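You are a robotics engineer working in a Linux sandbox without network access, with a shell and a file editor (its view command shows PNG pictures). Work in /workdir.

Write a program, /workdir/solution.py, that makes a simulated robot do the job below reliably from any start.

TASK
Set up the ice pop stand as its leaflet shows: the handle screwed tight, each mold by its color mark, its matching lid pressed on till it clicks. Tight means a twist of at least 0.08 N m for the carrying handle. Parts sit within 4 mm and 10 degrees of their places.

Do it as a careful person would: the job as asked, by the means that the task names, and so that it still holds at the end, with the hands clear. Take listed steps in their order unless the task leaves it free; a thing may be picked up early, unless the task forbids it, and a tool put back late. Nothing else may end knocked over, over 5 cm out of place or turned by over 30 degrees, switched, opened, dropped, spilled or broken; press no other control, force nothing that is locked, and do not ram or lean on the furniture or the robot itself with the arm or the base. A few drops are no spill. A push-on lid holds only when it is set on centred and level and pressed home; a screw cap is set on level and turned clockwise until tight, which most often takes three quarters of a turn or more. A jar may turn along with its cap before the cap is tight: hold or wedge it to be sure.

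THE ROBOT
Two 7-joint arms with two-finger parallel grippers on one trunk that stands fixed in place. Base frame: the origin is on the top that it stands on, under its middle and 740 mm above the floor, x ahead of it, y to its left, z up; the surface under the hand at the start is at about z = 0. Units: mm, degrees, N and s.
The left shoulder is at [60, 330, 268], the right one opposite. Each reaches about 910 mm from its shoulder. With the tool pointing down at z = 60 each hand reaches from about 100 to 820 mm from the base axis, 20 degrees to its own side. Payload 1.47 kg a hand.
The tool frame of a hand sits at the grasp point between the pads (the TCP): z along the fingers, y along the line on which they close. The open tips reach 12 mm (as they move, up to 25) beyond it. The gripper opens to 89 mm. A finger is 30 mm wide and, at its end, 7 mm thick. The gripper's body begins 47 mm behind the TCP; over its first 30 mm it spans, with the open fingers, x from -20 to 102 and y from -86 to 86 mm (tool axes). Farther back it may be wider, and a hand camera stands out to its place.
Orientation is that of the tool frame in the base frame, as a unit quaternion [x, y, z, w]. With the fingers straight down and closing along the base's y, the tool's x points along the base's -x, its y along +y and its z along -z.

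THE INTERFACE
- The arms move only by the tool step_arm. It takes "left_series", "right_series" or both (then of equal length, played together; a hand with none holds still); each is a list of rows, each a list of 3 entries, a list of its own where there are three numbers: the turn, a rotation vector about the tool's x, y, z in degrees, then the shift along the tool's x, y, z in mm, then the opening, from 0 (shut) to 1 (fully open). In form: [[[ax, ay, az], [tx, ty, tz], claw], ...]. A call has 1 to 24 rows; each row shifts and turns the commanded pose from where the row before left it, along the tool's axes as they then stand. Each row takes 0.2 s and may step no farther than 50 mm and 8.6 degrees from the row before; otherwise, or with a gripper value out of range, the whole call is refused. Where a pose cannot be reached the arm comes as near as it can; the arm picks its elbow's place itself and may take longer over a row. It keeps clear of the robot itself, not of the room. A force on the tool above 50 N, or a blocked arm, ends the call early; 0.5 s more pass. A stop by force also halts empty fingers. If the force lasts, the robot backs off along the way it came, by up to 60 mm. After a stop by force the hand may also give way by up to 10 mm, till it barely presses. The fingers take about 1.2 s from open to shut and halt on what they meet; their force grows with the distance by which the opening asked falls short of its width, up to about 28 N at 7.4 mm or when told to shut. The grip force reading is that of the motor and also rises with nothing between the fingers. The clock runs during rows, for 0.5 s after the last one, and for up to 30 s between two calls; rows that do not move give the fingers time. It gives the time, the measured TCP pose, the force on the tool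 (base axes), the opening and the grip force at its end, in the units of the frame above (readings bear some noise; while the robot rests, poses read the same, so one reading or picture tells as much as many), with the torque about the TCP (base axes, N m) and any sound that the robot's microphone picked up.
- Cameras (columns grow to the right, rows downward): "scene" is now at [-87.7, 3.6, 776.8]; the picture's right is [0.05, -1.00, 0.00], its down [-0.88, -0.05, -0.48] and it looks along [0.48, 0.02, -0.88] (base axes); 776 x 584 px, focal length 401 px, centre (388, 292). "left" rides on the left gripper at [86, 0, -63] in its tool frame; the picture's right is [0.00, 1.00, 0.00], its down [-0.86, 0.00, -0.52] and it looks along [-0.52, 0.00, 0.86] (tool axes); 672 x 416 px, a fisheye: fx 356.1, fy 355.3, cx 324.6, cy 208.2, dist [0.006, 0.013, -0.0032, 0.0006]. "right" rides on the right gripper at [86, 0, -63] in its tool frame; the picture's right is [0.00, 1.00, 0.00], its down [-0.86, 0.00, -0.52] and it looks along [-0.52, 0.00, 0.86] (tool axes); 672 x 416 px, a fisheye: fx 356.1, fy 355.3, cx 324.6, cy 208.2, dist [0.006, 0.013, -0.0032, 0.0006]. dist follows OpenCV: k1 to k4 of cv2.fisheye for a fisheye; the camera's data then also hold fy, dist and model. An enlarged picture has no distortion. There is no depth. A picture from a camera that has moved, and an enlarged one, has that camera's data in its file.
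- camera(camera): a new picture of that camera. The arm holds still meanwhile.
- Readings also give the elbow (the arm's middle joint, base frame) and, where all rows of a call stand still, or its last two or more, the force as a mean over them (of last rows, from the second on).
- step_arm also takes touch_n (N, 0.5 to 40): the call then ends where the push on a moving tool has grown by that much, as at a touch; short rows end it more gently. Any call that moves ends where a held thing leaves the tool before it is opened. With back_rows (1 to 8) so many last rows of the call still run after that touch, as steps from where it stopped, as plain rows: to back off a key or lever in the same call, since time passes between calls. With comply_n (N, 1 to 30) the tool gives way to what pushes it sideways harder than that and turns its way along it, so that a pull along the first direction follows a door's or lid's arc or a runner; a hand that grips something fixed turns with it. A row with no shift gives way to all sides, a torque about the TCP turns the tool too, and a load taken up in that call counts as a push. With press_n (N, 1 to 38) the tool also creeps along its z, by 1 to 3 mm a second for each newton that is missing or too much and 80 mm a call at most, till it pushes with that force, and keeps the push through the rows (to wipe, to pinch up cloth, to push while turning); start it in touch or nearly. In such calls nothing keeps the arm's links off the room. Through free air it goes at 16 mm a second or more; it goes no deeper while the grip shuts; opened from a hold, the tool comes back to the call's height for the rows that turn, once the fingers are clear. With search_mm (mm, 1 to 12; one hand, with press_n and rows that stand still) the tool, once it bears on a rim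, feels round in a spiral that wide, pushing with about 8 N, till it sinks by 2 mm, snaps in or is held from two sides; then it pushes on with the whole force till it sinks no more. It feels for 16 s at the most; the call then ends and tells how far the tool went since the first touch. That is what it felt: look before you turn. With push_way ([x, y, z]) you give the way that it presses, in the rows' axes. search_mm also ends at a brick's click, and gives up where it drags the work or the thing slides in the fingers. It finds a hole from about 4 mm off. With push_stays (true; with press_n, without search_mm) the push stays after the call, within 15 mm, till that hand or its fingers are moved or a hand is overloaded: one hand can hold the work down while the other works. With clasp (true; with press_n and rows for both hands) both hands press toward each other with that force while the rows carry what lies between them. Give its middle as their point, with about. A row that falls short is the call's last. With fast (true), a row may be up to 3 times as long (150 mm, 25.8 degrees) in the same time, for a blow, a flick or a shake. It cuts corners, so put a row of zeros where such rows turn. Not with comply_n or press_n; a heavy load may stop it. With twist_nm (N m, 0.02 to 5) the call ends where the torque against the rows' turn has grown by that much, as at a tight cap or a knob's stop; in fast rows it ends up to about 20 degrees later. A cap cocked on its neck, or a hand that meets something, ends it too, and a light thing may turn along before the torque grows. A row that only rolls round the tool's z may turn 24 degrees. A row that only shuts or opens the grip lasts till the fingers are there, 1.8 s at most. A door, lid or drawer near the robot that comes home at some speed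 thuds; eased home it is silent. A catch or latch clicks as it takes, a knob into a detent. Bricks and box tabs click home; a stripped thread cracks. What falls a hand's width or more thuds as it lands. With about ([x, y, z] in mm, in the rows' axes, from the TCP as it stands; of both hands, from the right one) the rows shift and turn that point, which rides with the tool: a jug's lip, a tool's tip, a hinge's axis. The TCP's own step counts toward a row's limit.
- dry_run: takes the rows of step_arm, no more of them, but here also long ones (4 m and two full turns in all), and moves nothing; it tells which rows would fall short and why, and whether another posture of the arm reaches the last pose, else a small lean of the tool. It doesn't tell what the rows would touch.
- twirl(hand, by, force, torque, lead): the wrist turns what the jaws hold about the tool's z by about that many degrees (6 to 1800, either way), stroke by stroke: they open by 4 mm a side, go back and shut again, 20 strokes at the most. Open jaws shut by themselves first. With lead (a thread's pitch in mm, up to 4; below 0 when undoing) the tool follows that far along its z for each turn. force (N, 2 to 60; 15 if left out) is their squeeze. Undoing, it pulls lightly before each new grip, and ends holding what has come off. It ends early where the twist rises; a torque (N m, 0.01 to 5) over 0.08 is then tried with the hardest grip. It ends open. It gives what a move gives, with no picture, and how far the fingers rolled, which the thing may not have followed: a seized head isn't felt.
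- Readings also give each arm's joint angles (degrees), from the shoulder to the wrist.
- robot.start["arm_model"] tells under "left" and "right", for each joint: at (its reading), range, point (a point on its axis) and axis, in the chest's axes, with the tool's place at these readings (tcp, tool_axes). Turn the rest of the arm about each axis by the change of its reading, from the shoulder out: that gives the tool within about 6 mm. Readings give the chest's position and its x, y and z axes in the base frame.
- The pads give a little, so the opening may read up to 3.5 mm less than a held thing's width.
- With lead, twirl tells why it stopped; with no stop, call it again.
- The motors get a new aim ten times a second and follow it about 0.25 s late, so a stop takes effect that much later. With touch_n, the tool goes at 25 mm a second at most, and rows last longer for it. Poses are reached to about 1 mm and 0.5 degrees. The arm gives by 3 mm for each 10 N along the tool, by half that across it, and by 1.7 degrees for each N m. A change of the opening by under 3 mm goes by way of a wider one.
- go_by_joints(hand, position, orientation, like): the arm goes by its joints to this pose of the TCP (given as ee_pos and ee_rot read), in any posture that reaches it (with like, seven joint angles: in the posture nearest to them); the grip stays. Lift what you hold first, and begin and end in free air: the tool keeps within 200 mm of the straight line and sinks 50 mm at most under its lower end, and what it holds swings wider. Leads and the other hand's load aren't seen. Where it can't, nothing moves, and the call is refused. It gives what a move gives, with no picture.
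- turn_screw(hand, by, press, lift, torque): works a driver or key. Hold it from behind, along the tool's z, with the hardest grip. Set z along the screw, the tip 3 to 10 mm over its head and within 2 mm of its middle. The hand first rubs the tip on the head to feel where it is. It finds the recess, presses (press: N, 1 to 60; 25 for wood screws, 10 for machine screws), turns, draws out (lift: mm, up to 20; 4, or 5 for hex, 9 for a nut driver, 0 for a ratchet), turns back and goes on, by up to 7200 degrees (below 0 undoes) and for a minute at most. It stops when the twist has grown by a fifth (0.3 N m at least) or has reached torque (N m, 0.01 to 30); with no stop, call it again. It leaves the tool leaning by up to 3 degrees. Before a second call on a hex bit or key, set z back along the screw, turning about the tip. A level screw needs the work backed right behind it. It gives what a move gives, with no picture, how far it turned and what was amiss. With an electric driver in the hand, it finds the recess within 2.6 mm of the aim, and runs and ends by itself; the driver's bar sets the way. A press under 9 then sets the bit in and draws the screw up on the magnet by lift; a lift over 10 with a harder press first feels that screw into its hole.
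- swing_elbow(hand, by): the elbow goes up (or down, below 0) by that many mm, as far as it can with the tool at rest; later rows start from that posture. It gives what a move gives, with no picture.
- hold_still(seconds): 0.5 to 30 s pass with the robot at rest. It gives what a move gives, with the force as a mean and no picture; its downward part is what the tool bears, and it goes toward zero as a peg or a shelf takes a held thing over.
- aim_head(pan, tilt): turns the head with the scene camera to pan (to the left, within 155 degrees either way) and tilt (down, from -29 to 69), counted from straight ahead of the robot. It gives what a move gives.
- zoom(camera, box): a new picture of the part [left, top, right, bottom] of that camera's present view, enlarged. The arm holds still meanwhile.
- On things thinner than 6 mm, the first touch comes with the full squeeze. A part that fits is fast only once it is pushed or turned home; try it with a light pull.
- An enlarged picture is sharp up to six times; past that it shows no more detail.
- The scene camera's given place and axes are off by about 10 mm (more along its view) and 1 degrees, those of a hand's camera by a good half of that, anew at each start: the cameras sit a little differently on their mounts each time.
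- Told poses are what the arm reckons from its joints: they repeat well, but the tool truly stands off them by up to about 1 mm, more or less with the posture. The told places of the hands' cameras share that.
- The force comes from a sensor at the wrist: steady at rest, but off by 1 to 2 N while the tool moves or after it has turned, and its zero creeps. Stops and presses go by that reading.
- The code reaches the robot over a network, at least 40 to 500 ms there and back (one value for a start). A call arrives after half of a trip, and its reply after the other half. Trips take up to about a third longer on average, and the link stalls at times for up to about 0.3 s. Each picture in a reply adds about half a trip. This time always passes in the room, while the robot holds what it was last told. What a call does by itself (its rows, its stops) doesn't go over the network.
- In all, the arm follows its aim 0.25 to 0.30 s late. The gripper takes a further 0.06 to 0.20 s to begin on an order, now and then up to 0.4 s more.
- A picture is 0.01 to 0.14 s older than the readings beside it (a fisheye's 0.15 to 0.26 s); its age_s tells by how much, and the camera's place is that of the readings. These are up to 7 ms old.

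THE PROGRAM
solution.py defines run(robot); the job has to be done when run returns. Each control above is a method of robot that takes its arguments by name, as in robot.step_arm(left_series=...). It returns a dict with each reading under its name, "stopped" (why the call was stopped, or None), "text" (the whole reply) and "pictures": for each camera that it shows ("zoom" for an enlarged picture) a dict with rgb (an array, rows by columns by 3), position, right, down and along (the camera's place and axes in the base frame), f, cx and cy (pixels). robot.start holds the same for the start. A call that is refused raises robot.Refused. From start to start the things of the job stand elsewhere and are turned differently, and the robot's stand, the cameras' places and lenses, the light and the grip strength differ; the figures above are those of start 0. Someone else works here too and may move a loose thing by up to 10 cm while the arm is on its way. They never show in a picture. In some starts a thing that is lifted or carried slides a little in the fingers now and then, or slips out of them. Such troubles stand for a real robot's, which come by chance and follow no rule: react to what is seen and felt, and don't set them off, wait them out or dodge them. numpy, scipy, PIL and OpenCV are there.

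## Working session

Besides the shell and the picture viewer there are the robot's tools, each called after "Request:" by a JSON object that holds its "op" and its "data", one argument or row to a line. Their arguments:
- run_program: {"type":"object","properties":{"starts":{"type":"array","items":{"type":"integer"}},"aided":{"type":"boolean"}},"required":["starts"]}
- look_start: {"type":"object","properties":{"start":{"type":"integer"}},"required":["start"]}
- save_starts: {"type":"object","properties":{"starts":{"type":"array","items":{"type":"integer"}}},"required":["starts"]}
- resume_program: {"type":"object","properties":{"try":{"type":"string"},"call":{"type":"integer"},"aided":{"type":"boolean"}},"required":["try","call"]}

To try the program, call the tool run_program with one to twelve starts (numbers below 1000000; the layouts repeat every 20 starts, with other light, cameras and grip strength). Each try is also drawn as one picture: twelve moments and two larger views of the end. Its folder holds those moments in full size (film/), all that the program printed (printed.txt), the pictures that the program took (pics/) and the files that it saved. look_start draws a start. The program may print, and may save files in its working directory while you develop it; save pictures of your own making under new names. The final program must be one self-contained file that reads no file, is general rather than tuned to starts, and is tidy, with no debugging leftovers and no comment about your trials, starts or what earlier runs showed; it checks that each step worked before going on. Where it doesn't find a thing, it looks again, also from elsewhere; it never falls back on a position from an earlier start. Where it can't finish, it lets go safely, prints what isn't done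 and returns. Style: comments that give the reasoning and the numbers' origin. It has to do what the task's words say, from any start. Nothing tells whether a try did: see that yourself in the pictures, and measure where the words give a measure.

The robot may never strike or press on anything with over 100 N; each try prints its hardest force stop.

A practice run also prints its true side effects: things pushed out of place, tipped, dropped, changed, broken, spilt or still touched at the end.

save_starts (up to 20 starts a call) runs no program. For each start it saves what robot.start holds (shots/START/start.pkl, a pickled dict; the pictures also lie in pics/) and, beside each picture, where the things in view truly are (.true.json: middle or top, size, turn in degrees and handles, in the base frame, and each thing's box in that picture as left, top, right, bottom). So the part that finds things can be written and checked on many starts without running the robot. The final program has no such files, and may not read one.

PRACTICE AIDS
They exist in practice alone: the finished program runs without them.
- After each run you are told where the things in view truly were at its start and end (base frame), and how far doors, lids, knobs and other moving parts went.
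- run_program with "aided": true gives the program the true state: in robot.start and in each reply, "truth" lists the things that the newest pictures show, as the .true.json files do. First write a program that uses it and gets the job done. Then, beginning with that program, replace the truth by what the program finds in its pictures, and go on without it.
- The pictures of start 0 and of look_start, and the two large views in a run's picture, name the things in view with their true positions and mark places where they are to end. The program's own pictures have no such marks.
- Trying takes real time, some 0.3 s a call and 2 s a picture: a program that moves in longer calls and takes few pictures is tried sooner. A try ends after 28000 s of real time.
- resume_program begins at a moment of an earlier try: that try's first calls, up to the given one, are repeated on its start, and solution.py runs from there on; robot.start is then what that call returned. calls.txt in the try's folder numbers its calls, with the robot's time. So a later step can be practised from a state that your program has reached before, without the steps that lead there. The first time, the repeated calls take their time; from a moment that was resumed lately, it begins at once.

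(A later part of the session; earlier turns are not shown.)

Request:
{"op": "run_program", "data": {
  "starts": [127,134,135,121,125,132],
  "aided": true
}}

```text
start 127: the program ran to its end; ended at 2772 s after 1002 calls; force stops 0; side effects: none; picture: runs/022_start127/film.png
truly, at the start (base frame, mm): pop stand middle [200.0, 103.0, 25.0], turned -98.0 degrees; pop mold middle [218.0, 302.0, 21.0], turned -89.0 degrees; pop mold middle [343.0, 305.0, 21.0], turned -89.0 degrees; pop mold middle [276.0, 389.0, 21.0], turned -89.0 degrees; pop mold middle [391.0, 392.0, 21.0], turned -89.0 degrees; pop mold middle [236.0, -70.0, 21.0], turned -90.0 degrees; pop mold middle [321.0, -156.0, 21.0], turned -90.0 degrees; stick lid middle [360.0, 183.0, 71.0], turned -90.0 degrees; stick lid middle [360.0, 107.0, 71.0], turned -90.0 degrees; stick lid middle [360.0, 31.0, 71.0], turned -90.0 degrees; stick lid middle [428.0, 183.0, 71.0], turned -90.0 degrees; stick lid middle [428.0, 107.0, 71.0], turned -90.0 degrees; stick lid middle [428.0, 31.0, 71.0], turned -90.0 degrees; carrying handle middle [380.0, -125.0, 82.0], turned -93.0 degrees; mold board middle [305.0, 347.0, 16.0], turned -89.0 degrees; ice pop leaflet middle [574.0, 99.0, 133.0], turned -91.0 degrees
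truly, at the end (base frame, mm): pop stand middle [197.0, 104.0, 25.0], turned -98.0 degrees; pop mold middle [157.0, 42.0, 50.0], turned -98.0 degrees; pop mold middle [221.0, 35.0, 50.0], turned 82.0 degrees; pop mold middle [223.0, -152.0, 53.0], turned -87.0 degrees; pop mold middle [230.0, 100.0, 50.0], turned 83.0 degrees; pop mold middle [166.0, 107.0, 50.0], turned -98.0 degrees; pop mold middle [239.0, 164.0, 50.0], turned 82.0 degrees; stick lid middle [392.0, 200.0, 93.0], turned -119.0 degrees; stick lid middle [239.0, 164.0, 83.0], turned -97.0 degrees; stick lid middle [166.0, 107.0, 83.0], turned 82.0 degrees; stick lid middle [221.0, 35.0, 83.0], turned 83.0 degrees; stick lid middle [157.0, 42.0, 83.0], turned 83.0 degrees; stick lid middle [230.0, 100.0, 83.0], turned -97.0 degrees; carrying handle middle [289.0, 55.0, 13.0], turned 28.0 degrees; mold board middle [304.0, 374.0, 16.0], turned -83.0 degrees; purple t-shirt middle [268.0, -645.0, 29.0], its own corners (two of the hem, then the upper outer ends) [[288.0, -596.0, 2.0], [283.0, -662.0, 1.0], [286.0, -728.0, 1.0], [230.0, -579.0, 1.0]], the middle of its top edge [257.0, -697.0, 24.0], 20% lying open
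t hand): TOUCH 
Trouble: the black lid had to be moved into the open first.
[962 t2672] look_round
   fit568 rack any v252(s1) s0.80 [197.3 103.5  35.9] h-8  0.4s
[964 t2675] hunt black lid
[964 t2675] locate black lid  
   fit569 lid black v255(r3) s0.07 [ 229.9 -152.2  108.1] h137 err[16.4 -3.4 -6.7] tilt 85/117 0.6s
   fit570 lid black v255(r3) s0.22 [ 220.1 -146.1  103.7] h130 err[  5.8   2.2 -12.2] tilt 78/117 2.4s
   fit571 lid black v255(r3) s0.13 [ 222.4 -137.7  102.4] h129 err[-3.2 24.1 -9.8] tilt 101/117 0.4s
   fit572 lid black v255(r3) s0.88 [ 217.7 -147.4  110.5] h111 err[0.5 0.2 0.7] tilt 118/117 2.0s
   fit573 lid black v255(r3) s0.28 [ 211.2 -146.2  108. ] h110 err[-11.6  16.4 -10.1] tilt 63/117 0.4s
[971 t2689] fetch black lid
[972 t2689] pick black lid right side 
   fit574 lid black v256(r1) s1.00 [ 217.7 -148.3  110.1] h111 err[ 0.5 -0.7  0.4] tilt 118/117 0.2s
   fit575 lid black v257(r1) s0.93 [ 218.  -149.3  109.2] h111 err[ 0.8 -1.7 -0.6] tilt 118/117 0.2s
[980 t2723] hand_over right
   fit576 lid black v259(l2) s0.84 [ 329.8 -133.8  148.1] h91 err[-0.2  0.9 -1.3] tilt 44/44 0.3s
[993 t2752] press_lid left 
   fit577 stand any v260(l1) s1.00 [197.3 103.8  36. ] h-8 err[ 0.4 -0.2 -1.5] tilt 1/0 0.1s
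   fit578 lid black v260(l1) s0.78 [158.  109.2 207.4] h-7 err[ 0.2  0.3 -0.6] tilt 1/1 0.1s
   fit579 mold black v260(l1) s0.87 [165.3 108.3  91.2] h-8 err[ 0.7  0.3 -1.3] tilt 1/0 0.0s
   [996 t2762] step_arm left [167.8 106.7 128.6] F[-0.1  0.1  0.9] w21.9 stopped in row 22 (left hand): TOUCH heard: snap
   fit580 lid black v261(l1) s0.91 [166.4 107.1  91.3] h-8 err[ 0.6  0.1 -0.7] tilt 1/0 0.1s
[999 t2766] inspect
[999 t2766] look_round
   fit581 rack any v262(s1) s0.80 [197.5 103.4  35.9] h-8  0.3s
   fit582 lid yellow v263(s1) s0.74 [220.9  34.9  91.6] h-7 err[ 0.1 -0.1 -0.4] tilt 1/0 0.1s
   fit583 lid yellow v263(s1) s0.74 [220.9  34.9  91.6] h-7 err[ 0.1 -0.1 -0.4] tilt 1/0 0.1s
   fit584 lid blue v263(s1) s0.74 [229.  100.3  91.8] h-7 err[-0.8  0.3 -0.2] tilt 1/0 0.1s
   fit585 lid blue v263(s1) s0.74 [229.  100.3  91.8] h-7 err[-0.8  0.3 -0.2] tilt 1/0 0.1s
   fit586 lid pink v263(s1) s0.81 [238.2 164.4  91.7] h-7 err[-0.6  0.4 -0.3] tilt 1/0 0.1s
   fit587 lid purple v263(s1) s0.86 [157.5  41.9  90.8] h-7 err[ 0.7 -0.1 -1.2] tilt 1/0 0.1s
   fit588 lid black v263(s1) s0.90 [165.9 106.9  91. ] h-8 err[ 0.  -0.1 -1. ] tilt 1/0 0.1s
Not done: handle, green mold, green lid
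END calls 1002 views 264 t 2771 cpu 691 real 4348 rss 427

start 134: the program ran to its end; ended at 1481 s after 547 calls; force stops 0; side effects: none; picture: runs/022_start134/film.png
truly, at the start (base frame, mm): pop stand middle [234.0, 4.0, 25.0], turned -146.0 degrees; pop mold middle [280.0, 190.0, 21.0], turned -89.0 degrees; pop mold middle [405.0, 192.0, 21.0], turned -89.0 degrees; pop mold middle [338.0, 277.0, 21.0], turned -89.0 degrees; pop mold middle [453.0, 279.0, 21.0], turned -89.0 degrees; pop mold middle [286.0, -170.0, 21.0], turned -90.0 degrees; pop mold middle [371.0, -256.0, 21.0], turned -90.0 degrees; stick lid middle [410.0, 83.0, 71.0], turned -90.0 degrees; stick lid middle [410.0, 7.0, 71.0], turned -90.0 degrees; stick lid middle [410.0, -69.0, 71.0], turned -90.0 degrees; stick lid middle [478.0, 83.0, 71.0], turned -90.0 degrees; stick lid middle [478.0, 7.0, 71.0], turned -90.0 degrees; stick lid middle [478.0, -69.0, 71.0], turned -90.0 degrees; carrying handle middle [437.0, -206.0, 82.0], turned -52.0 degrees; mold board middle [366.0, 234.0, 16.0], turned -89.0 degrees; handle board middle [374.0, -213.0, 16.0], turned -90.0 degrees
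truly, at the end (base frame, mm): pop stand middle [185.0, -12.0, 25.0], turned -145.0 degrees; pop mold middle [275.0, 188.0, 21.0], turned -89.0 degrees; pop mold middle [151.0, -77.0, 50.0], turned 34.0 degrees; pop mold middle [222.0, 52.0, 50.0], turned -145.0 degrees; pop mold middle [204.0, -39.0, 50.0], turned 34.0 degrees; pop mold middle [166.0, 15.0, 50.0], turned -145.0 degrees; pop mold middle [258.0, -2.0, 50.0], turned 35.0 degrees; stick lid middle [222.0, 52.0, 83.0], turned -145.0 degrees; stick lid middle [258.0, -2.0, 83.0], turned -145.0 degrees; stick lid middle [166.0, 15.0, 83.0], turned -145.0 degrees; stick lid middle [151.0, -77.0, 83.0], turned 35.0 degrees; stick lid middle [478.0, 7.0, 71.0], turned -90.0 degrees; stick lid middle [204.0, -39.0, 83.0], turned -146.0 degrees; carrying handle middle [438.0, -205.0, 82.0], turned -52.0 degrees; mold board middle [366.0, 234.0, 16.0], turned -89.0 degrees; handle board middle [374.0, -213.0, 16.0], turned -90.0 degrees
.4  24.6] h27 err[-44.4 -16.6 -16.3] tilt 78/113 0.0s
[507 t1382] locate green lid  
   fit369 lid green v147(l3) s0.91 [318.1 224.   35.7] h160 err[-0.7 -0.1  0.3] tilt 113/113 0.4s
   fit370 lid green v147(l3) s0.59 [319.3 224.   32.9] h170 err[ 0.3 -0.2 -2.2] tilt 115/113 2.0s
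   fit371 lid green v147(l3) s0.27 [317.2 219.1  30.5] h168 err[-17.9  -2.5 -12.2] tilt 65/113 0.4s
[514 t1400] fetch green lid
[515 t1400] pick green lid left side 
   fit372 lid green v148(l1) s1.00 [318.4 224.1  35.3] h160 err[-0.4  0.  -0.2] tilt 113/113 0.2s
   fit373 lid green v149(l1) s0.99 [318.8 223.6  34.9] h160 err[-0.  -0.5 -0.6] tilt 113/113 0.2s
[523 t1422] hand_over left
   fit374 lid green v151(r2) s0.96 [329.  247.2 147.5] h-90 err[-0.9 -0.6 -0.2] tilt 66/65 0.2s
[538 t1460] press_lid right 
   fit375 stand any v152(r1) s0.96 [185.9 -12.5  37.1] h-55 err[ 0.9 -0.5 -0.4] tilt 0/0 0.1s
   fit376 lid green v152(r1) s0.82 [219.3  54.5 209. ] h125 err[ 1.2 -1.4 -1. ] tilt 1/1 0.1s
   fit377 mold green v152(r1) s0.89 [222.4  51.6  92.6] h-55 err[0.4 0.6 0.1] tilt 0/0 0.0s
   [541 t1472] step_arm right [221.4  53.2 129.3] F[ 0.  -0.2  0.3] w21.9 stopped in row 22 (right hand): TOUCH heard: snap
   fit378 lid green v153(r1) s0.84 [222.5  51.7  91.9] h-55 err[ 0.7 -0.5 -0.1] tilt 2/0 0.1s
[544 t1475] inspect
[544 t1475] look_round
   fit379 rack any v154(s1) s0.70 [185.8 -13.   37.1] h-55  0.3s
   fit380 rack purple v154(s1) s0.71 [442.8   5.2  79.8] h-0  0.1s
   fit381 mold purple v154(s1) s0.93 [232.8 185.6  21.8] h1 err[ 0.3 -1.3 -0.2] tilt 89/89 0.0s
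   fit382 lid purple v154(s1) s0.72 [475.8   5.5  79.8] h0 err[-2.2 -1.5 -0.2] tilt 0/0 0.0s
   fit383 lid purple v154(s1) s0.72 [475.8   5.5  79.8] h0 err[-2.2 -1.5 -0.2] tilt 0/0 0.1s
   fit384 lid yellow v155(s1) s0.66 [151.3 -76.8  92.7] h-56 err[0.3 0.  0.7] tilt 1/0 0.2s
   fit385 lid yellow v155(s1) s0.79 [151.3 -77.   92.8] h-58 err[ 0.3 -0.2  0.9] tilt 1/0 0.2s
   fit386 lid blue v155(s1) s0.80 [204.4 -39.3  92.6] h-56 err[ 0.3 -0.5  0.6] tilt 1/0 0.2s
   fit387 lid pink v155(s1) s0.75 [258.1  -1.7  92.8] h-55 err[0.2 0.2 0.8] tilt 0/0 0.2s
   fit388 lid pink v155(s1) s0.76 [258.1  -2.   92.8] h-55 err[ 0.1 -0.1  0.8] tilt 0/0 0.2s
   fit389 lid black v155(s1) s0.97 [166.9  14.7  92.2] h-55 err[ 0.9 -0.3  0.2] tilt 0/0 0.2s
   fit390 lid green v155(s1) s0.82 [222.2  51.8  92.5] h-55 err[ 0.2 -0.2  0.5] tilt 0/0 0.2s
Not done: handle, purple mold, purple lid
END calls 547 views 156 t 1480 cpu 348 real 2320 rss 435

start 135: the program ran to its end; ended at 2611 s after 979 calls; force stops 0; side effects: pop mold black on the floor; picture: runs/022_start135/film.png
truly, at the start (base frame, mm): pop stand middle [203.0, -57.0, 25.0], turned -90.0 degrees; pop mold middle [164.0, 151.0, 21.0], turned -89.0 degrees; pop mold middle [289.0, 152.0, 21.0], turned -89.0 degrees; pop mold middle [222.0, 238.0, 21.0], turned -89.0 degrees; pop mold middle [337.0, 239.0, 21.0], turned -89.0 degrees; pop mold middle [186.0, -220.0, 21.0], turned -90.0 degrees; pop mold middle [271.0, -306.0, 21.0], turned -90.0 degrees; stick lid middle [310.0, 33.0, 71.0], turned -90.0 degrees; stick lid middle [310.0, -43.0, 71.0], turned -90.0 degrees; stick lid middle [310.0, -119.0, 71.0], turned -90.0 degrees; stick lid middle [378.0, 33.0, 71.0], turned -90.0 degrees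; stick lid middle [378.0, -43.0, 71.0], turned -90.0 degrees; stick lid middle [378.0, -119.0, 71.0], turned -90.0 degrees; carrying handle middle [319.0, -227.0, 82.0], turned 58.0 degrees; ice pop leaflet middle [520.0, -57.0, 133.0], turned -90.0 degrees; handle board middle [274.0, -263.0, 16.0], turned -90.0 degrees
truly, at the end (base frame, mm): pop stand middle [203.0, -57.0, 25.0], turned -90.0 degrees; pop mold middle [170.0, -123.0, 50.0], turned -90.0 degrees; pop mold middle [331.0, -202.0, 37.0], turned 24.0 degrees; pop mold middle [172.0, 10.0, 50.0], turned -90.0 degrees; pop mold middle [236.0, -56.0, 50.0], turned -89.0 degrees; pop mold middle [301.0, -246.0, 21.0], turned -93.0 degrees; stick lid middle [172.0, 10.0, 83.0], turned 92.0 degrees; stick lid middle [310.0, -43.0, 71.0], turned -90.0 degrees; stick lid middle [310.0, -119.0, 71.0], turned -90.0 degrees; stick lid middle [378.0, 33.0, 71.0], turned -90.0 degrees; stick lid middle [170.0, -123.0, 83.0], turned -90.0 degrees; stick lid middle [236.0, -56.0, 83.0], turned 91.0 degrees; carrying handle middle [201.0, -79.0, 47.0], turned 32.0 degrees; handle board middle [274.0, -263.0, 16.0], turned -90.0 degrees; mold board middle [251.0, 195.0, 16.0], turned -89.0 degrees; ice pop leaflet middle [520.0, -57.0, 133.0], turned -90.0 degrees

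   fit733 lid green v246(s1) s0.30 [145.4 -16.6  61.4] h-157 err[-92.   47.7 -18.2] tilt 112/0 0.0s
[940 t2511] locate green lid  
   fit734 lid green v249(l3) s0.46 [204.8 166.4  31.3] h73 err[ 0.3 -2.4  5.9] tilt 107/104 0.5s
   fit735 lid green v249(l3) s0.59 [204.7 172.   21.9] h69 err[ 0.3  3.1 -3.4] tilt 107/104 2.3s
   fit736 lid green v249(l3) s0.28 [204.7 165.4  19.1] h67 err[-14.7 -12.1 -11.2] tilt 75/104 0.5s
   fit737 lid green v249(l3) s0.89 [205.  168.6  26.6] h-150 err[0.5 0.  1.1] tilt 106/104 2.2s
   fit738 lid green v249(l3) s0.30 [198.5 171.8  26.9] h-148 err[-21.   -5.7  -3.6] tilt 74/104 0.4s
[947 t2528] fetch green lid
[948 t2528] pick green lid left side 
   fit739 lid green v250(l1) s1.00 [205.4 168.6  26.4] h-150 err[0.9 0.  0.8] tilt 106/104 0.2s
   fit740 lid green v251(l1) s0.99 [205.3 168.3  26.2] h-150 err[ 0.7 -0.3  0.6] tilt 106/104 0.2s
[956 t2561] hand_over left
   fit741 lid green v253(r2) s0.73 [329.  159.  147.2] h-85 err[-0.2  0.7  0.2] tilt 48/49 0.3s
   fit742 lid green v253(r2) s0.69 [329.1 159.3 145.2] h-85 err[-0.1  1.  -1.8] tilt 48/49 0.6s
[970 t2592] press_lid right 
   fit743 stand any v254(r1) s0.89 [203.3 -56.2  37. ] h0 err[ 0.4  0.7 -0.5] tilt 0/0 0.1s
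   fit744 lid green v254(r1) s0.88 [166.6   8.5 207.5] h-2 err[ 0.6  0.4 -0.5] tilt 0/1 0.1s
   fit745 mold green v254(r1) s0.93 [172.4  10.1  92.2] h0 err[ 0.6 -0.1 -0.3] tilt 0/0 0.0s
   [973 t2602] step_arm right [168.9  10.8 131.8] F[-0.3 -0.2  1.1] w22.1 stopped in row 20 (right hand): TOUCH heard: snap
   fit746 lid green v255(r1) s0.85 [172.6  10.2  91.6] h2 err[ 0.8  0.2 -0.4] tilt 1/0 0.1s
[976 t2605] inspect
[976 t2605] look_round
   fit747 rack any v256(s1) s0.79 [202.6 -56.6  36.9] h-0  0.3s
   fit748 rack any v256(s1) s0.75 [344.  -43.9  78.9] h-0  0.1s
   fit749 lid yellow v256(s1) s0.88 [378.9  32.   78.6] h-0 err[ 1.1 -1.1 -1.4] tilt 1/0 0.1s
   fit750 lid pink v256(s1) s0.82 [310.6 -43.8  78.2] h0 err[ 0.7 -0.8 -1.8] tilt 1/0 0.1s
   fit751 lid black v256(s1) s0.93 [ 309.7 -119.4   78.1] h-1 err[-0.2 -0.5 -1.9] tilt 1/0 0.2s
   fit752 lid blue v257(s1) s0.80 [234.4 -56.   92.2] h1 err[-1.4 -0.   0.2] tilt 1/0 0.1s
   fit753 lid purple v257(s1) s0.88 [ 168.6 -122.    92.1] h-1 err[-1.2  1.   0.1] tilt 1/0 0.1s
   fit754 lid green v257(s1) s0.84 [171.7  10.4  91.8] h1 err[-0.2  0.3 -0.2] tilt 1/0 0.1s
Not done: handle, yellow mold, pink mold, black mold, yellow lid, pink lid, black lid
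END calls 979 views 258 t 2610 cpu 699 real 4205 rss 433

start 121: the program ran to its end; ended at 2466 s after 854 calls; force stops 0; side effects: none; picture: runs/022_start121/film.png
truly, at the start (base frame, mm): pop stand middle [200.0, 13.0, 25.0], turned 87.0 degrees; pop mold middle [223.0, 192.0, 21.0], turned -91.0 degrees; pop mold middle [348.0, 189.0, 21.0], turned -91.0 degrees; pop mold middle [285.0, 277.0, 21.0], turned -91.0 degrees; pop mold middle [400.0, 274.0, 21.0], turned -91.0 degrees; pop mold middle [236.0, -170.0, 21.0], turned -90.0 degrees; pop mold middle [321.0, -256.0, 21.0], turned -90.0 degrees; stick lid middle [360.0, 83.0, 71.0], turned -90.0 degrees; stick lid middle [360.0, 7.0, 71.0], turned -90.0 degrees; stick lid middle [360.0, -69.0, 71.0], turned -90.0 degrees; stick lid middle [428.0, 83.0, 71.0], turned -90.0 degrees; stick lid middle [428.0, 7.0, 71.0], turned -90.0 degrees; stick lid middle [428.0, -69.0, 71.0], turned -90.0 degrees; carrying handle middle [393.0, -188.0, 82.0], turned -26.0 degrees; handle board middle [324.0, -213.0, 16.0], turned -90.0 degrees; lid rack middle [399.0, 7.0, 40.0], turned -90.0 degrees
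truly, at the end (base frame, mm): pop stand middle [200.0, 13.0, 25.0], turned 87.0 degrees; pop mold middle [236.0, 78.0, 50.0], turned 87.0 degrees; pop mold middle [172.0, 81.0, 50.0], turned -92.0 degrees; pop mold middle [229.0, -56.0, 50.0], turned -93.0 degrees; pop mold middle [169.0, 15.0, 50.0], turned 88.0 degrees; pop mold middle [289.0, 140.0, 11.0], turned 174.0 degrees; pop mold middle [165.0, -51.0, 50.0], turned -94.0 degrees; stick lid middle [229.0, -56.0, 83.0], turned -93.0 degrees; stick lid middle [165.0, -51.0, 83.0], turned 87.0 degrees; stick lid middle [361.0, -65.0, 71.0], turned -92.0 degrees; stick lid middle [348.0, 67.0, 28.0], turned -155.0 degrees; stick lid middle [236.0, 78.0, 83.0], turned 87.0 degrees; stick lid middle [169.0, 15.0, 83.0], turned -93.0 degrees; carrying handle middle [315.0, -112.0, 17.0], turned 10.0 degrees; mold board middle [312.0, 271.0, 16.0], turned -96.0 degrees; handle board middle [324.0, -213.0, 16.0], turned -90.0 degrees
178/0 0.5s
[817 t2375] fetch purple lid
[818 t2375] pick purple lid left end 
   fit696 lid purple v239(l1) s0.99 [431.8   6.   79.7] h-0 err[-0.2 -0.9 -0.3] tilt 0/0 0.2s
   fit697 lid purple v240(l1) s1.00 [432.4   6.   79.2] h-0 err[ 0.4 -0.9 -0.8] tilt 0/0 0.2s
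[829 t2420] press_lid left 
   fit698 stand any v241(l1) s0.94 [199.   12.   36.1] h-3 err[-0.8 -1.1 -1.4] tilt 1/0 0.1s
   fit699 lid purple v241(l1) s0.88 [238.5  76.3 209. ] h177 err[-2.5 -0.7 -1. ] tilt 0/1 0.1s
   fit700 mold purple v241(l1) s0.89 [234.5  77.8  91.7] h-3 err[ 0.1 -0.5 -0.8] tilt 1/0 0.0s
   [832 t2430] step_arm left [235.9  78.3 127.9] F[-1.3 -0.2  1.5] w22.0 stopped in row 22 (left hand): TOUCH heard: snap
   fit701 lid purple v242(l1) s0.85 [234.5  77.4  91.3] h-3 err[-1.7 -0.7 -0.7] tilt 1/0 0.1s
[835 t2433] fetch green lid
[836 t2433] pick green lid left end 
   fit702 lid green v243(l1) s1.00 [362.5  85.1  79.2] h-1 err[-1.5 -1.  -0.8] tilt 1/0 0.3s
   fit703 lid green v244(l1) s1.00 [363.   85.5  79. ] h-1 err[-1.  -0.5 -1. ] tilt 1/0 0.2s
[845 t2448] press_lid left 
   fit704 stand any v245(l1) s1.00 [198.3  12.   36.2] h-3 err[-1.5 -1.1 -1.3] tilt 1/0 0.1s
   fit705 lid green v245(l1) s0.94 [231.1 -55.2 210.2] h-3 err[-1.9 -0.3 -0.8] tilt 0/0 0.1s
   fit706 mold green v245(l1) s0.93 [228.2 -56.1  92.5] h-3 err[-0.2 -1.3  0. ] tilt 1/0 0.0s
   [848 t2458] step_arm left [229.5 -56.5 127.1] F[-1.9 -0.1  0.9] w22.0 stopped in row 22 (left hand): TOUCH heard: snap
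   fit707 lid green v246(l1) s0.85 [227.5 -56.7  91.9] h-3 err[-1.8 -0.7 -0.1] tilt 2/0 0.1s
[851 t2461] inspect
[851 t2461] look_round
   fit708 rack any v247(s1) s0.84 [199.6  12.3  36.1] h-3  0.4s
   fit709 rack black v247(s1) s0.77 [399.6   9.5  79.9] h-1  0.1s
   fit710 lid black v247(s1) s0.88 [361.6 -65.6  79.9] h-1 err[ 0.7 -0.7 -0.1] tilt 1/0 0.0s
   fit711 mold yellow v248(s1) s0.94 [170.5  79.6  90.5] h-3 err[-0.8 -1.3 -2. ] tilt 1/0 0.1s
   fit712 lid blue v248(s1) s0.76 [168.2  14.5  90.9] h-3 err[-0.6 -0.6 -1.1] tilt 1/0 0.1s
   fit713 lid pink v248(s1) s0.74 [164.3 -51.5  91.7] h-3 err[-0.4 -0.6 -0.3] tilt 2/0 0.2s
   fit714 lid pink v248(s1) s0.75 [164.3 -51.4  91.7] h-1 err[-0.5 -0.5 -0.3] tilt 1/0 0.2s
   fit715 lid purple v248(s1) s0.81 [235.6  77.8  91.5] h-3 err[-0.1 -0.3 -0.5] tilt 2/0 0.2s
   fit716 lid green v248(s1) s0.83 [228.9 -56.3  92.5] h-3 err[ 0.2 -0.4  0.5] tilt 1/0 0.2s
Not done: handle, black mold, yellow lid, black lid
END calls 854 views 249 t 2465 cpu 738 real 3808 rss 438

start 125: the program ran to its end; ended at 2301 s after 805 calls; force stops 0; side effects: none; picture: runs/022_start125/film.png
truly, at the start (base frame, mm): pop stand middle [203.0, -7.0, 25.0], turned -90.0 degrees; pop mold middle [186.0, 184.0, 21.0], turned -90.0 degrees; pop mold middle [311.0, 184.0, 21.0], turned -90.0 degrees; pop mold middle [246.0, 270.0, 21.0], turned -90.0 degrees; pop mold middle [361.0, 270.0, 21.0], turned -90.0 degrees; pop mold middle [181.0, -177.0, 21.0], turned -89.0 degrees; pop mold middle [267.0, -262.0, 21.0], turned -89.0 degrees; stick lid middle [310.0, 83.0, 71.0], turned -90.0 degrees; stick lid middle [310.0, 7.0, 71.0], turned -90.0 degrees; stick lid middle [310.0, -69.0, 71.0], turned -90.0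 degrees; stick lid middle [378.0, 83.0, 71.0], turned -90.0 degrees; stick lid middle [378.0, 7.0, 71.0], turned -90.0 degrees; stick lid middle [378.0, -69.0, 71.0], turned -90.0 degrees; carrying handle middle [373.0, -150.0, 82.0], turned -87.0 degrees; ice pop leaflet middle [520.0, -7.0, 133.0], turned -90.0 degrees; handle board middle [269.0, -219.0, 16.0], turned -89.0 degrees
truly, at the end (base frame, mm): pop stand middle [203.0, -7.0, 25.0], turned -90.0 degrees; pop mold middle [170.0, -73.0, 50.0], turned -91.0 degrees; pop mold middle [236.0, -74.0, 50.0], turned 90.0 degrees; pop mold middle [172.0, 60.0, 50.0], turned -90.0 degrees; pop mold middle [236.0, -8.0, 50.0], turned 91.0 degrees; pop mold middle [170.0, -8.0, 50.0], turned -90.0 degrees; pop mold middle [236.0, 58.0, 50.0], turned 90.0 degrees; stick lid middle [172.0, 60.0, 83.0], turned -90.0 degrees; stick lid middle [236.0, 58.0, 83.0], turned -90.0 degrees; stick lid middle [170.0, -8.0, 83.0], turned 90.0 degrees; stick lid middle [236.0, -74.0, 83.0], turned 90.0 degrees; stick lid middle [170.0, -73.0, 83.0], turned -91.0 degrees; stick lid middle [236.0, -8.0, 83.0], turned -89.0 degrees; carrying handle middle [204.0, -127.0, 18.0], turned -81.0 degrees; mold board middle [274.0, 227.0, 16.0], turned -90.0 degrees; handle board middle [269.0, -219.0, 16.0], turned -89.0 degrees
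left [281.9 230.6  45.3] F[0.2 0.1 0.4] w51.9 stopped in row 13 (left hand): TOUCH 
Trouble: the green lid had to be moved into the open first.
[763 t2202] look_round
   fit472 rack any v214(s1) s0.72 [202.8  -8.6  36.5] h-1  0.5s
[765 t2205] hunt green lid
[765 t2205] locate green lid  
   fit473 lid green v217(l3) s0.39 [279.8 228.7  25.7] h46 err[-2.4 -2.5 -0.7] tilt 101/104 0.5s
   fit474 lid green v217(l3) s0.88 [282.1 230.9  25.9] h46 err[ 0.  -0.3  0.1] tilt 105/104 2.4s
   fit475 lid green v217(l3) s0.24 [287.7 228.6  26.8] h47 err[17.8 10.  -2.9] tilt 79/104 0.4s
[772 t2219] fetch green lid
[773 t2219] pick green lid left side 
   fit476 lid green v218(l1) s0.88 [282.1 230.3  25.3] h46 err[ 0.1 -0.9 -0.4] tilt 105/104 0.3s
   fit477 lid green v219(l1) s0.87 [281.7 230.1  24.8] h46 err[-0.4 -1.2 -0.9] tilt 105/104 0.3s
[781 t2238] hand_over left
   fit478 lid green v221(r2) s0.87 [330.3 137.5 147.6] h-90 err[-0.7 -1.  -0.4] tilt 38/38 0.3s
[795 t2277] press_lid right 
   fit479 stand any v222(r1) s1.00 [203.8  -7.8  36.5] h0 err[ 0.8 -0.8 -1. ] tilt 0/0 0.2s
   fit480 lid green v222(r1) s0.95 [166.8  57.  207.5] h-180 err[ 1.  -0.1 -0.5] tilt 1/1 0.2s
   fit481 mold green v222(r1) s0.93 [172.6  57.5  91.9] h1 err[ 0.6 -0.5 -0.6] tilt 0/0 0.0s
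   [798 t2288] step_arm right [171.   58.4 129.7] F[-0.1 -0.1  1.2] w22.0 stopped in row 22 (right hand): TOUCH heard: snap
   fit482 lid green v223(r1) s0.85 [172.3  58.9  91.4] h1 err[ 0.5 -1.1 -0.6] tilt 2/0 0.1s
[801 t2291] inspect
[801 t2291] look_round
   fit483 rack any v224(s1) s0.84 [202.7  -8.3  36.4] h-1  0.5s
   fit484 lid yellow v225(s1) s0.67 [235.1 -75.2  92.1] h-1 err[-0.8 -1.2  0.1] tilt 1/0 0.2s
   fit485 lid yellow v225(s1) s0.78 [236.3 -74.7  91.9] h2 err[ 0.2 -0.7 -0.1] tilt 1/0 0.2s
   fit486 lid blue v225(s1) s0.71 [235.   -8.4  92. ] h0 err[-0.9 -0.5 -0. ] tilt 1/0 0.2s
   fit487 lid blue v225(s1) s0.71 [235.   -8.4  92. ] h0 err[-0.9 -0.5 -0. ] tilt 1/0 0.2s
   fit488 lid pink v225(s1) s0.68 [235.5  56.9  91.6] h-1 err[-0.4 -1.1 -0.4] tilt 1/0 0.2s
   fit489 lid pink v225(s1) s0.68 [235.5  56.9  91.6] h-1 err[-0.4 -1.1 -0.4] tilt 1/0 0.2s
   fit490 lid purple v225(s1) s0.83 [170.2 -73.2  91.7] h-1 err[ 0.3 -0.1 -0.3] tilt 1/0 0.2s
   fit491 lid black v225(s1) s0.87 [170.2  -8.2  91.3] h-0 err[ 0.3 -0.3 -0.7] tilt 1/0 0.2s
   fit492 lid green v225(s1) s0.82 [171.8  58.5  91.7] h0 err[-0.1 -1.5 -0.3] tilt 1/0 0.1s
Not done: handle
END calls 805 views 226 t 2299 cpu 598 real 3565 rss 438

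start 132: the program ran to its end; ended at 2218 s after 836 calls; force stops 0; side effects: none; picture: runs/022_start132/film.png
truly, at the start (base frame, mm): pop stand middle [203.0, -7.0, 25.0], turned -90.0 degrees; pop mold middle [186.0, 184.0, 21.0], turned -90.0 degrees; pop mold middle [311.0, 184.0, 21.0], turned -90.0 degrees; pop mold middle [246.0, 270.0, 21.0], turned -90.0 degrees; pop mold middle [361.0, 270.0, 21.0], turned -90.0 degrees; pop mold middle [186.0, -170.0, 21.0], turned -90.0 degrees; pop mold middle [271.0, -256.0, 21.0], turned -90.0 degrees; stick lid middle [310.0, 83.0, 71.0], turned -90.0 degrees; stick lid middle [310.0, 7.0, 71.0], turned -90.0 degrees; stick lid middle [310.0, -69.0, 71.0], turned -90.0 degrees; stick lid middle [378.0, 83.0, 71.0], turned -90.0 degrees; stick lid middle [378.0, 7.0, 71.0], turned -90.0 degrees; stick lid middle [378.0, -69.0, 71.0], turned -90.0 degrees; carrying handle middle [365.0, -135.0, 82.0], turned -40.0 degrees; ice pop leaflet middle [531.0, -19.0, 133.0], turned -90.0 degrees; handle board middle [274.0, -213.0, 16.0], turned -90.0 degrees
truly, at the end (base frame, mm): pop stand middle [203.0, -7.0, 25.0], turned -90.0 degrees; pop mold middle [170.0, -73.0, 50.0], turned 90.0 degrees; pop mold middle [267.0, -122.0, 43.0], turned 30.0 degrees; pop mold middle [171.0, 60.0, 50.0], turned -89.0 degrees; pop mold middle [236.0, -8.0, 50.0], turned 89.0 degrees; pop mold middle [170.0, -8.0, 50.0], turned 90.0 degrees; pop mold middle [236.0, 59.0, 50.0], turned 91.0 degrees; stick lid middle [171.0, 60.0, 83.0], turned -89.0 degrees; stick lid middle [236.0, 59.0, 83.0], turned -90.0 degrees; stick lid middle [170.0, -8.0, 83.0], turned 90.0 degrees; stick lid middle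 [283.0, -149.0, 32.0], turned -150.0 degrees; stick lid middle [170.0, -73.0, 83.0], turned 90.0 degrees; stick lid middle [236.0, -8.0, 83.0], turned -90.0 degrees; carrying handle middle [378.0, -193.0, 22.0], turned -79.0 degrees; mold board middle [274.0, 227.0, 16.0], turned -90.0 degrees; handle board middle [274.0, -213.0, 16.0], turned -90.0 degrees
rr[-25.9  79.4 -23.2] tilt 66/0 0.0s
   fit474 lid green v215(s1) s0.31 [186.8 241.7  24.6] h132 err[-21.5  22.3  -0.8] tilt 107/104 0.0s
[789 t2111] locate green lid  
   fit475 lid green v218(l3) s0.95 [207.5 217.7  25.7] h142 err[ 0.4 -0.7 -0.1] tilt 105/104 0.6s
   fit476 lid green v218(l3) s0.95 [207.6 217.7  25.7] h142 err[ 0.4 -0.7 -0.1] tilt 105/104 2.5s
   fit477 lid green v218(l3) s0.29 [204.5 212.1  27.1] h141 err[-16.3   4.6  -3. ] tilt 76/104 0.4s
[796 t2127] fetch green lid
[797 t2127] pick green lid left side 
   fit478 lid green v219(l1) s0.99 [207.9 218.4  25.4] h142 err[ 0.8  0.  -0.4] tilt 105/104 0.2s
   fit479 lid green v220(l1) s0.98 [208.1 218.5  25. ] h142 err[ 1.   0.1 -0.7] tilt 105/104 0.2s
[805 t2147] hand_over left
   fit480 lid green v222(r2) s0.88 [330.1 208.9 150.5] h-90 err[ 0.1 -0.9  1.8] tilt 66/66 0.3s
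[819 t2178] press_lid right 
   fit481 stand any v223(r1) s1.00 [204.1  -7.3  36.9] h0 err[ 1.1 -0.3 -0.6] tilt 0/0 0.2s
   fit482 lid green v223(r1) s0.94 [167.9  58.1 207.6] h-0 err[ 1.  -0.  -0.4] tilt 1/0 0.2s
   fit483 mold green v223(r1) s0.88 [172.   59.4  92.3] h1 err[ 1.  -0.8 -0.2] tilt 0/0 0.0s
   [822 t2189] step_arm right [169.2  60.4 130.8] F[ 0.  -0.6  0.8] w22.1 stopped in row 22 (right hand): TOUCH heard: snap
   fit484 lid green v224(r1) s0.83 [171.7  59.8  91.7] h1 err[ 0.9 -0.2 -0.3] tilt 2/0 0.1s
[825 t2192] inspect
[825 t2192] look_round
   fit485 rack any v225(s1) s0.76 [202.8  -7.8  36.9] h-0  0.5s
   fit486 lid yellow v226(s1) s0.12 [235.1 -72.5  92.9] h-1 err[ -0.9 -64.5   0.9] tilt 0/0 0.2s
   fit487 lid yellow v226(s1) s0.25 [227.6 -78.3  92.2] h8 err[57.6 -5.3  0.2] tilt 0/0 0.2s
   fit488 lid yellow v228(r2) s0.11 [233.2 -73.8  92.9] h-0 err[63.1 -0.8  0.9] tilt 1/0 0.4s
   fit489 lid yellow v228(r2) s0.20 [236.  -60.4  91.9] h-9 err[  0.  -52.4  -0.1] tilt 0/0 0.6s
   fit490 lid blue v226(s1) s0.76 [236.4  -9.   92.2] h-1 err[ 0.6 -1.   0.2] tilt 1/0 0.1s
   fit491 lid pink v226(s1) s0.74 [236.1  58.7  92.3] h0 err[ 0.2 -0.3  0.3] tilt 1/0 0.1s
   fit492 lid pink v226(s1) s0.76 [236.2  58.6  92.4] h-2 err[ 0.4 -0.4  0.4] tilt 1/0 0.2s
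   fit493 lid purple v226(s1) s0.85 [170.5 -73.8  92.3] h-0 err[ 0.6 -0.8  0.3] tilt 1/0 0.1s
   fit494 lid black v226(s1) s0.85 [170.8  -8.8  91.9] h0 err[ 0.9 -0.8 -0.1] tilt 1/0 0.2s
   fit495 lid green v226(s1) s0.85 [171.3  59.8  92.3] h1 err[ 0.4 -0.2  0.3] tilt 1/0 0.1s
Not done: handle, yellow lid
END calls 836 views 229 t 2218 cpu 572 real 3549 rss 421
```

```bash
cd /workdir; ls; ls runs | tail -20; wc -l src/*.py; cat dev/dg.sh dev/seg.sh
```

```text
__pycache__
dev
dump.py
pics
runs
shots
solution.py
src
start0
017_start109
018_start7
019_start104
019_start107
019_start108
019_start109
020_start111
020_start112
020_start113
020_start116
021_start110
021_start115
021_start118
021_start122
022_start121
022_start125
022_start127
022_start132
022_start134
022_start135
   159 src/10_geometry.py
    91 src/20_shapes.py
   325 src/30_vision.py
   161 src/40_arm.py
   228 src/50_rig.py
   449 src/60_survey.py
   323 src/70_plan.py
   382 src/80_job.py
  2118 total
#!/bin/bash
# digest of a run log
grep -E "^DROP|^Trouble|Error|heard: [^s]|\] (hunt|put_back|pick|drag|hand_over|seat_mold|press_lid|screw_handle|locate)|^Not done|^All parts" $1/printed.txt | sed -E 's/^ +\[([0-9]+) t[0-9]+\].*heard:/[\1] heard/; s/^\[([0-9]+) t[0-9]+\] /\1:/; s/Trouble: /!! /' | awk '{ if ($0 ~ /^(!!|DROP)/) printf "\n%s\n   ", substr($0,1,170); else printf "%s; ", $0 }' | sed -E 's/ +;/;/g' | grep -vE '^ *$'
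echo
#!/bin/bash
# seg.sh RUN FROM TO : log lines between two call numbers
awk -v a=$2 -v b=$3 '{ if (match($0,/\[[0-9]+ t/)) c=substr($0,RSTART+1,RLENGTH-3)+0; if (c>=a && c<=b) print }' /workdir/runs/$1/printed.txt | sed -E 's/ [0-9.]+s$//; s/stopped in row ([0-9]+) \([a-z]+ hand\): /r\1 /; s/ +/ /g' | cut -c1-170
```

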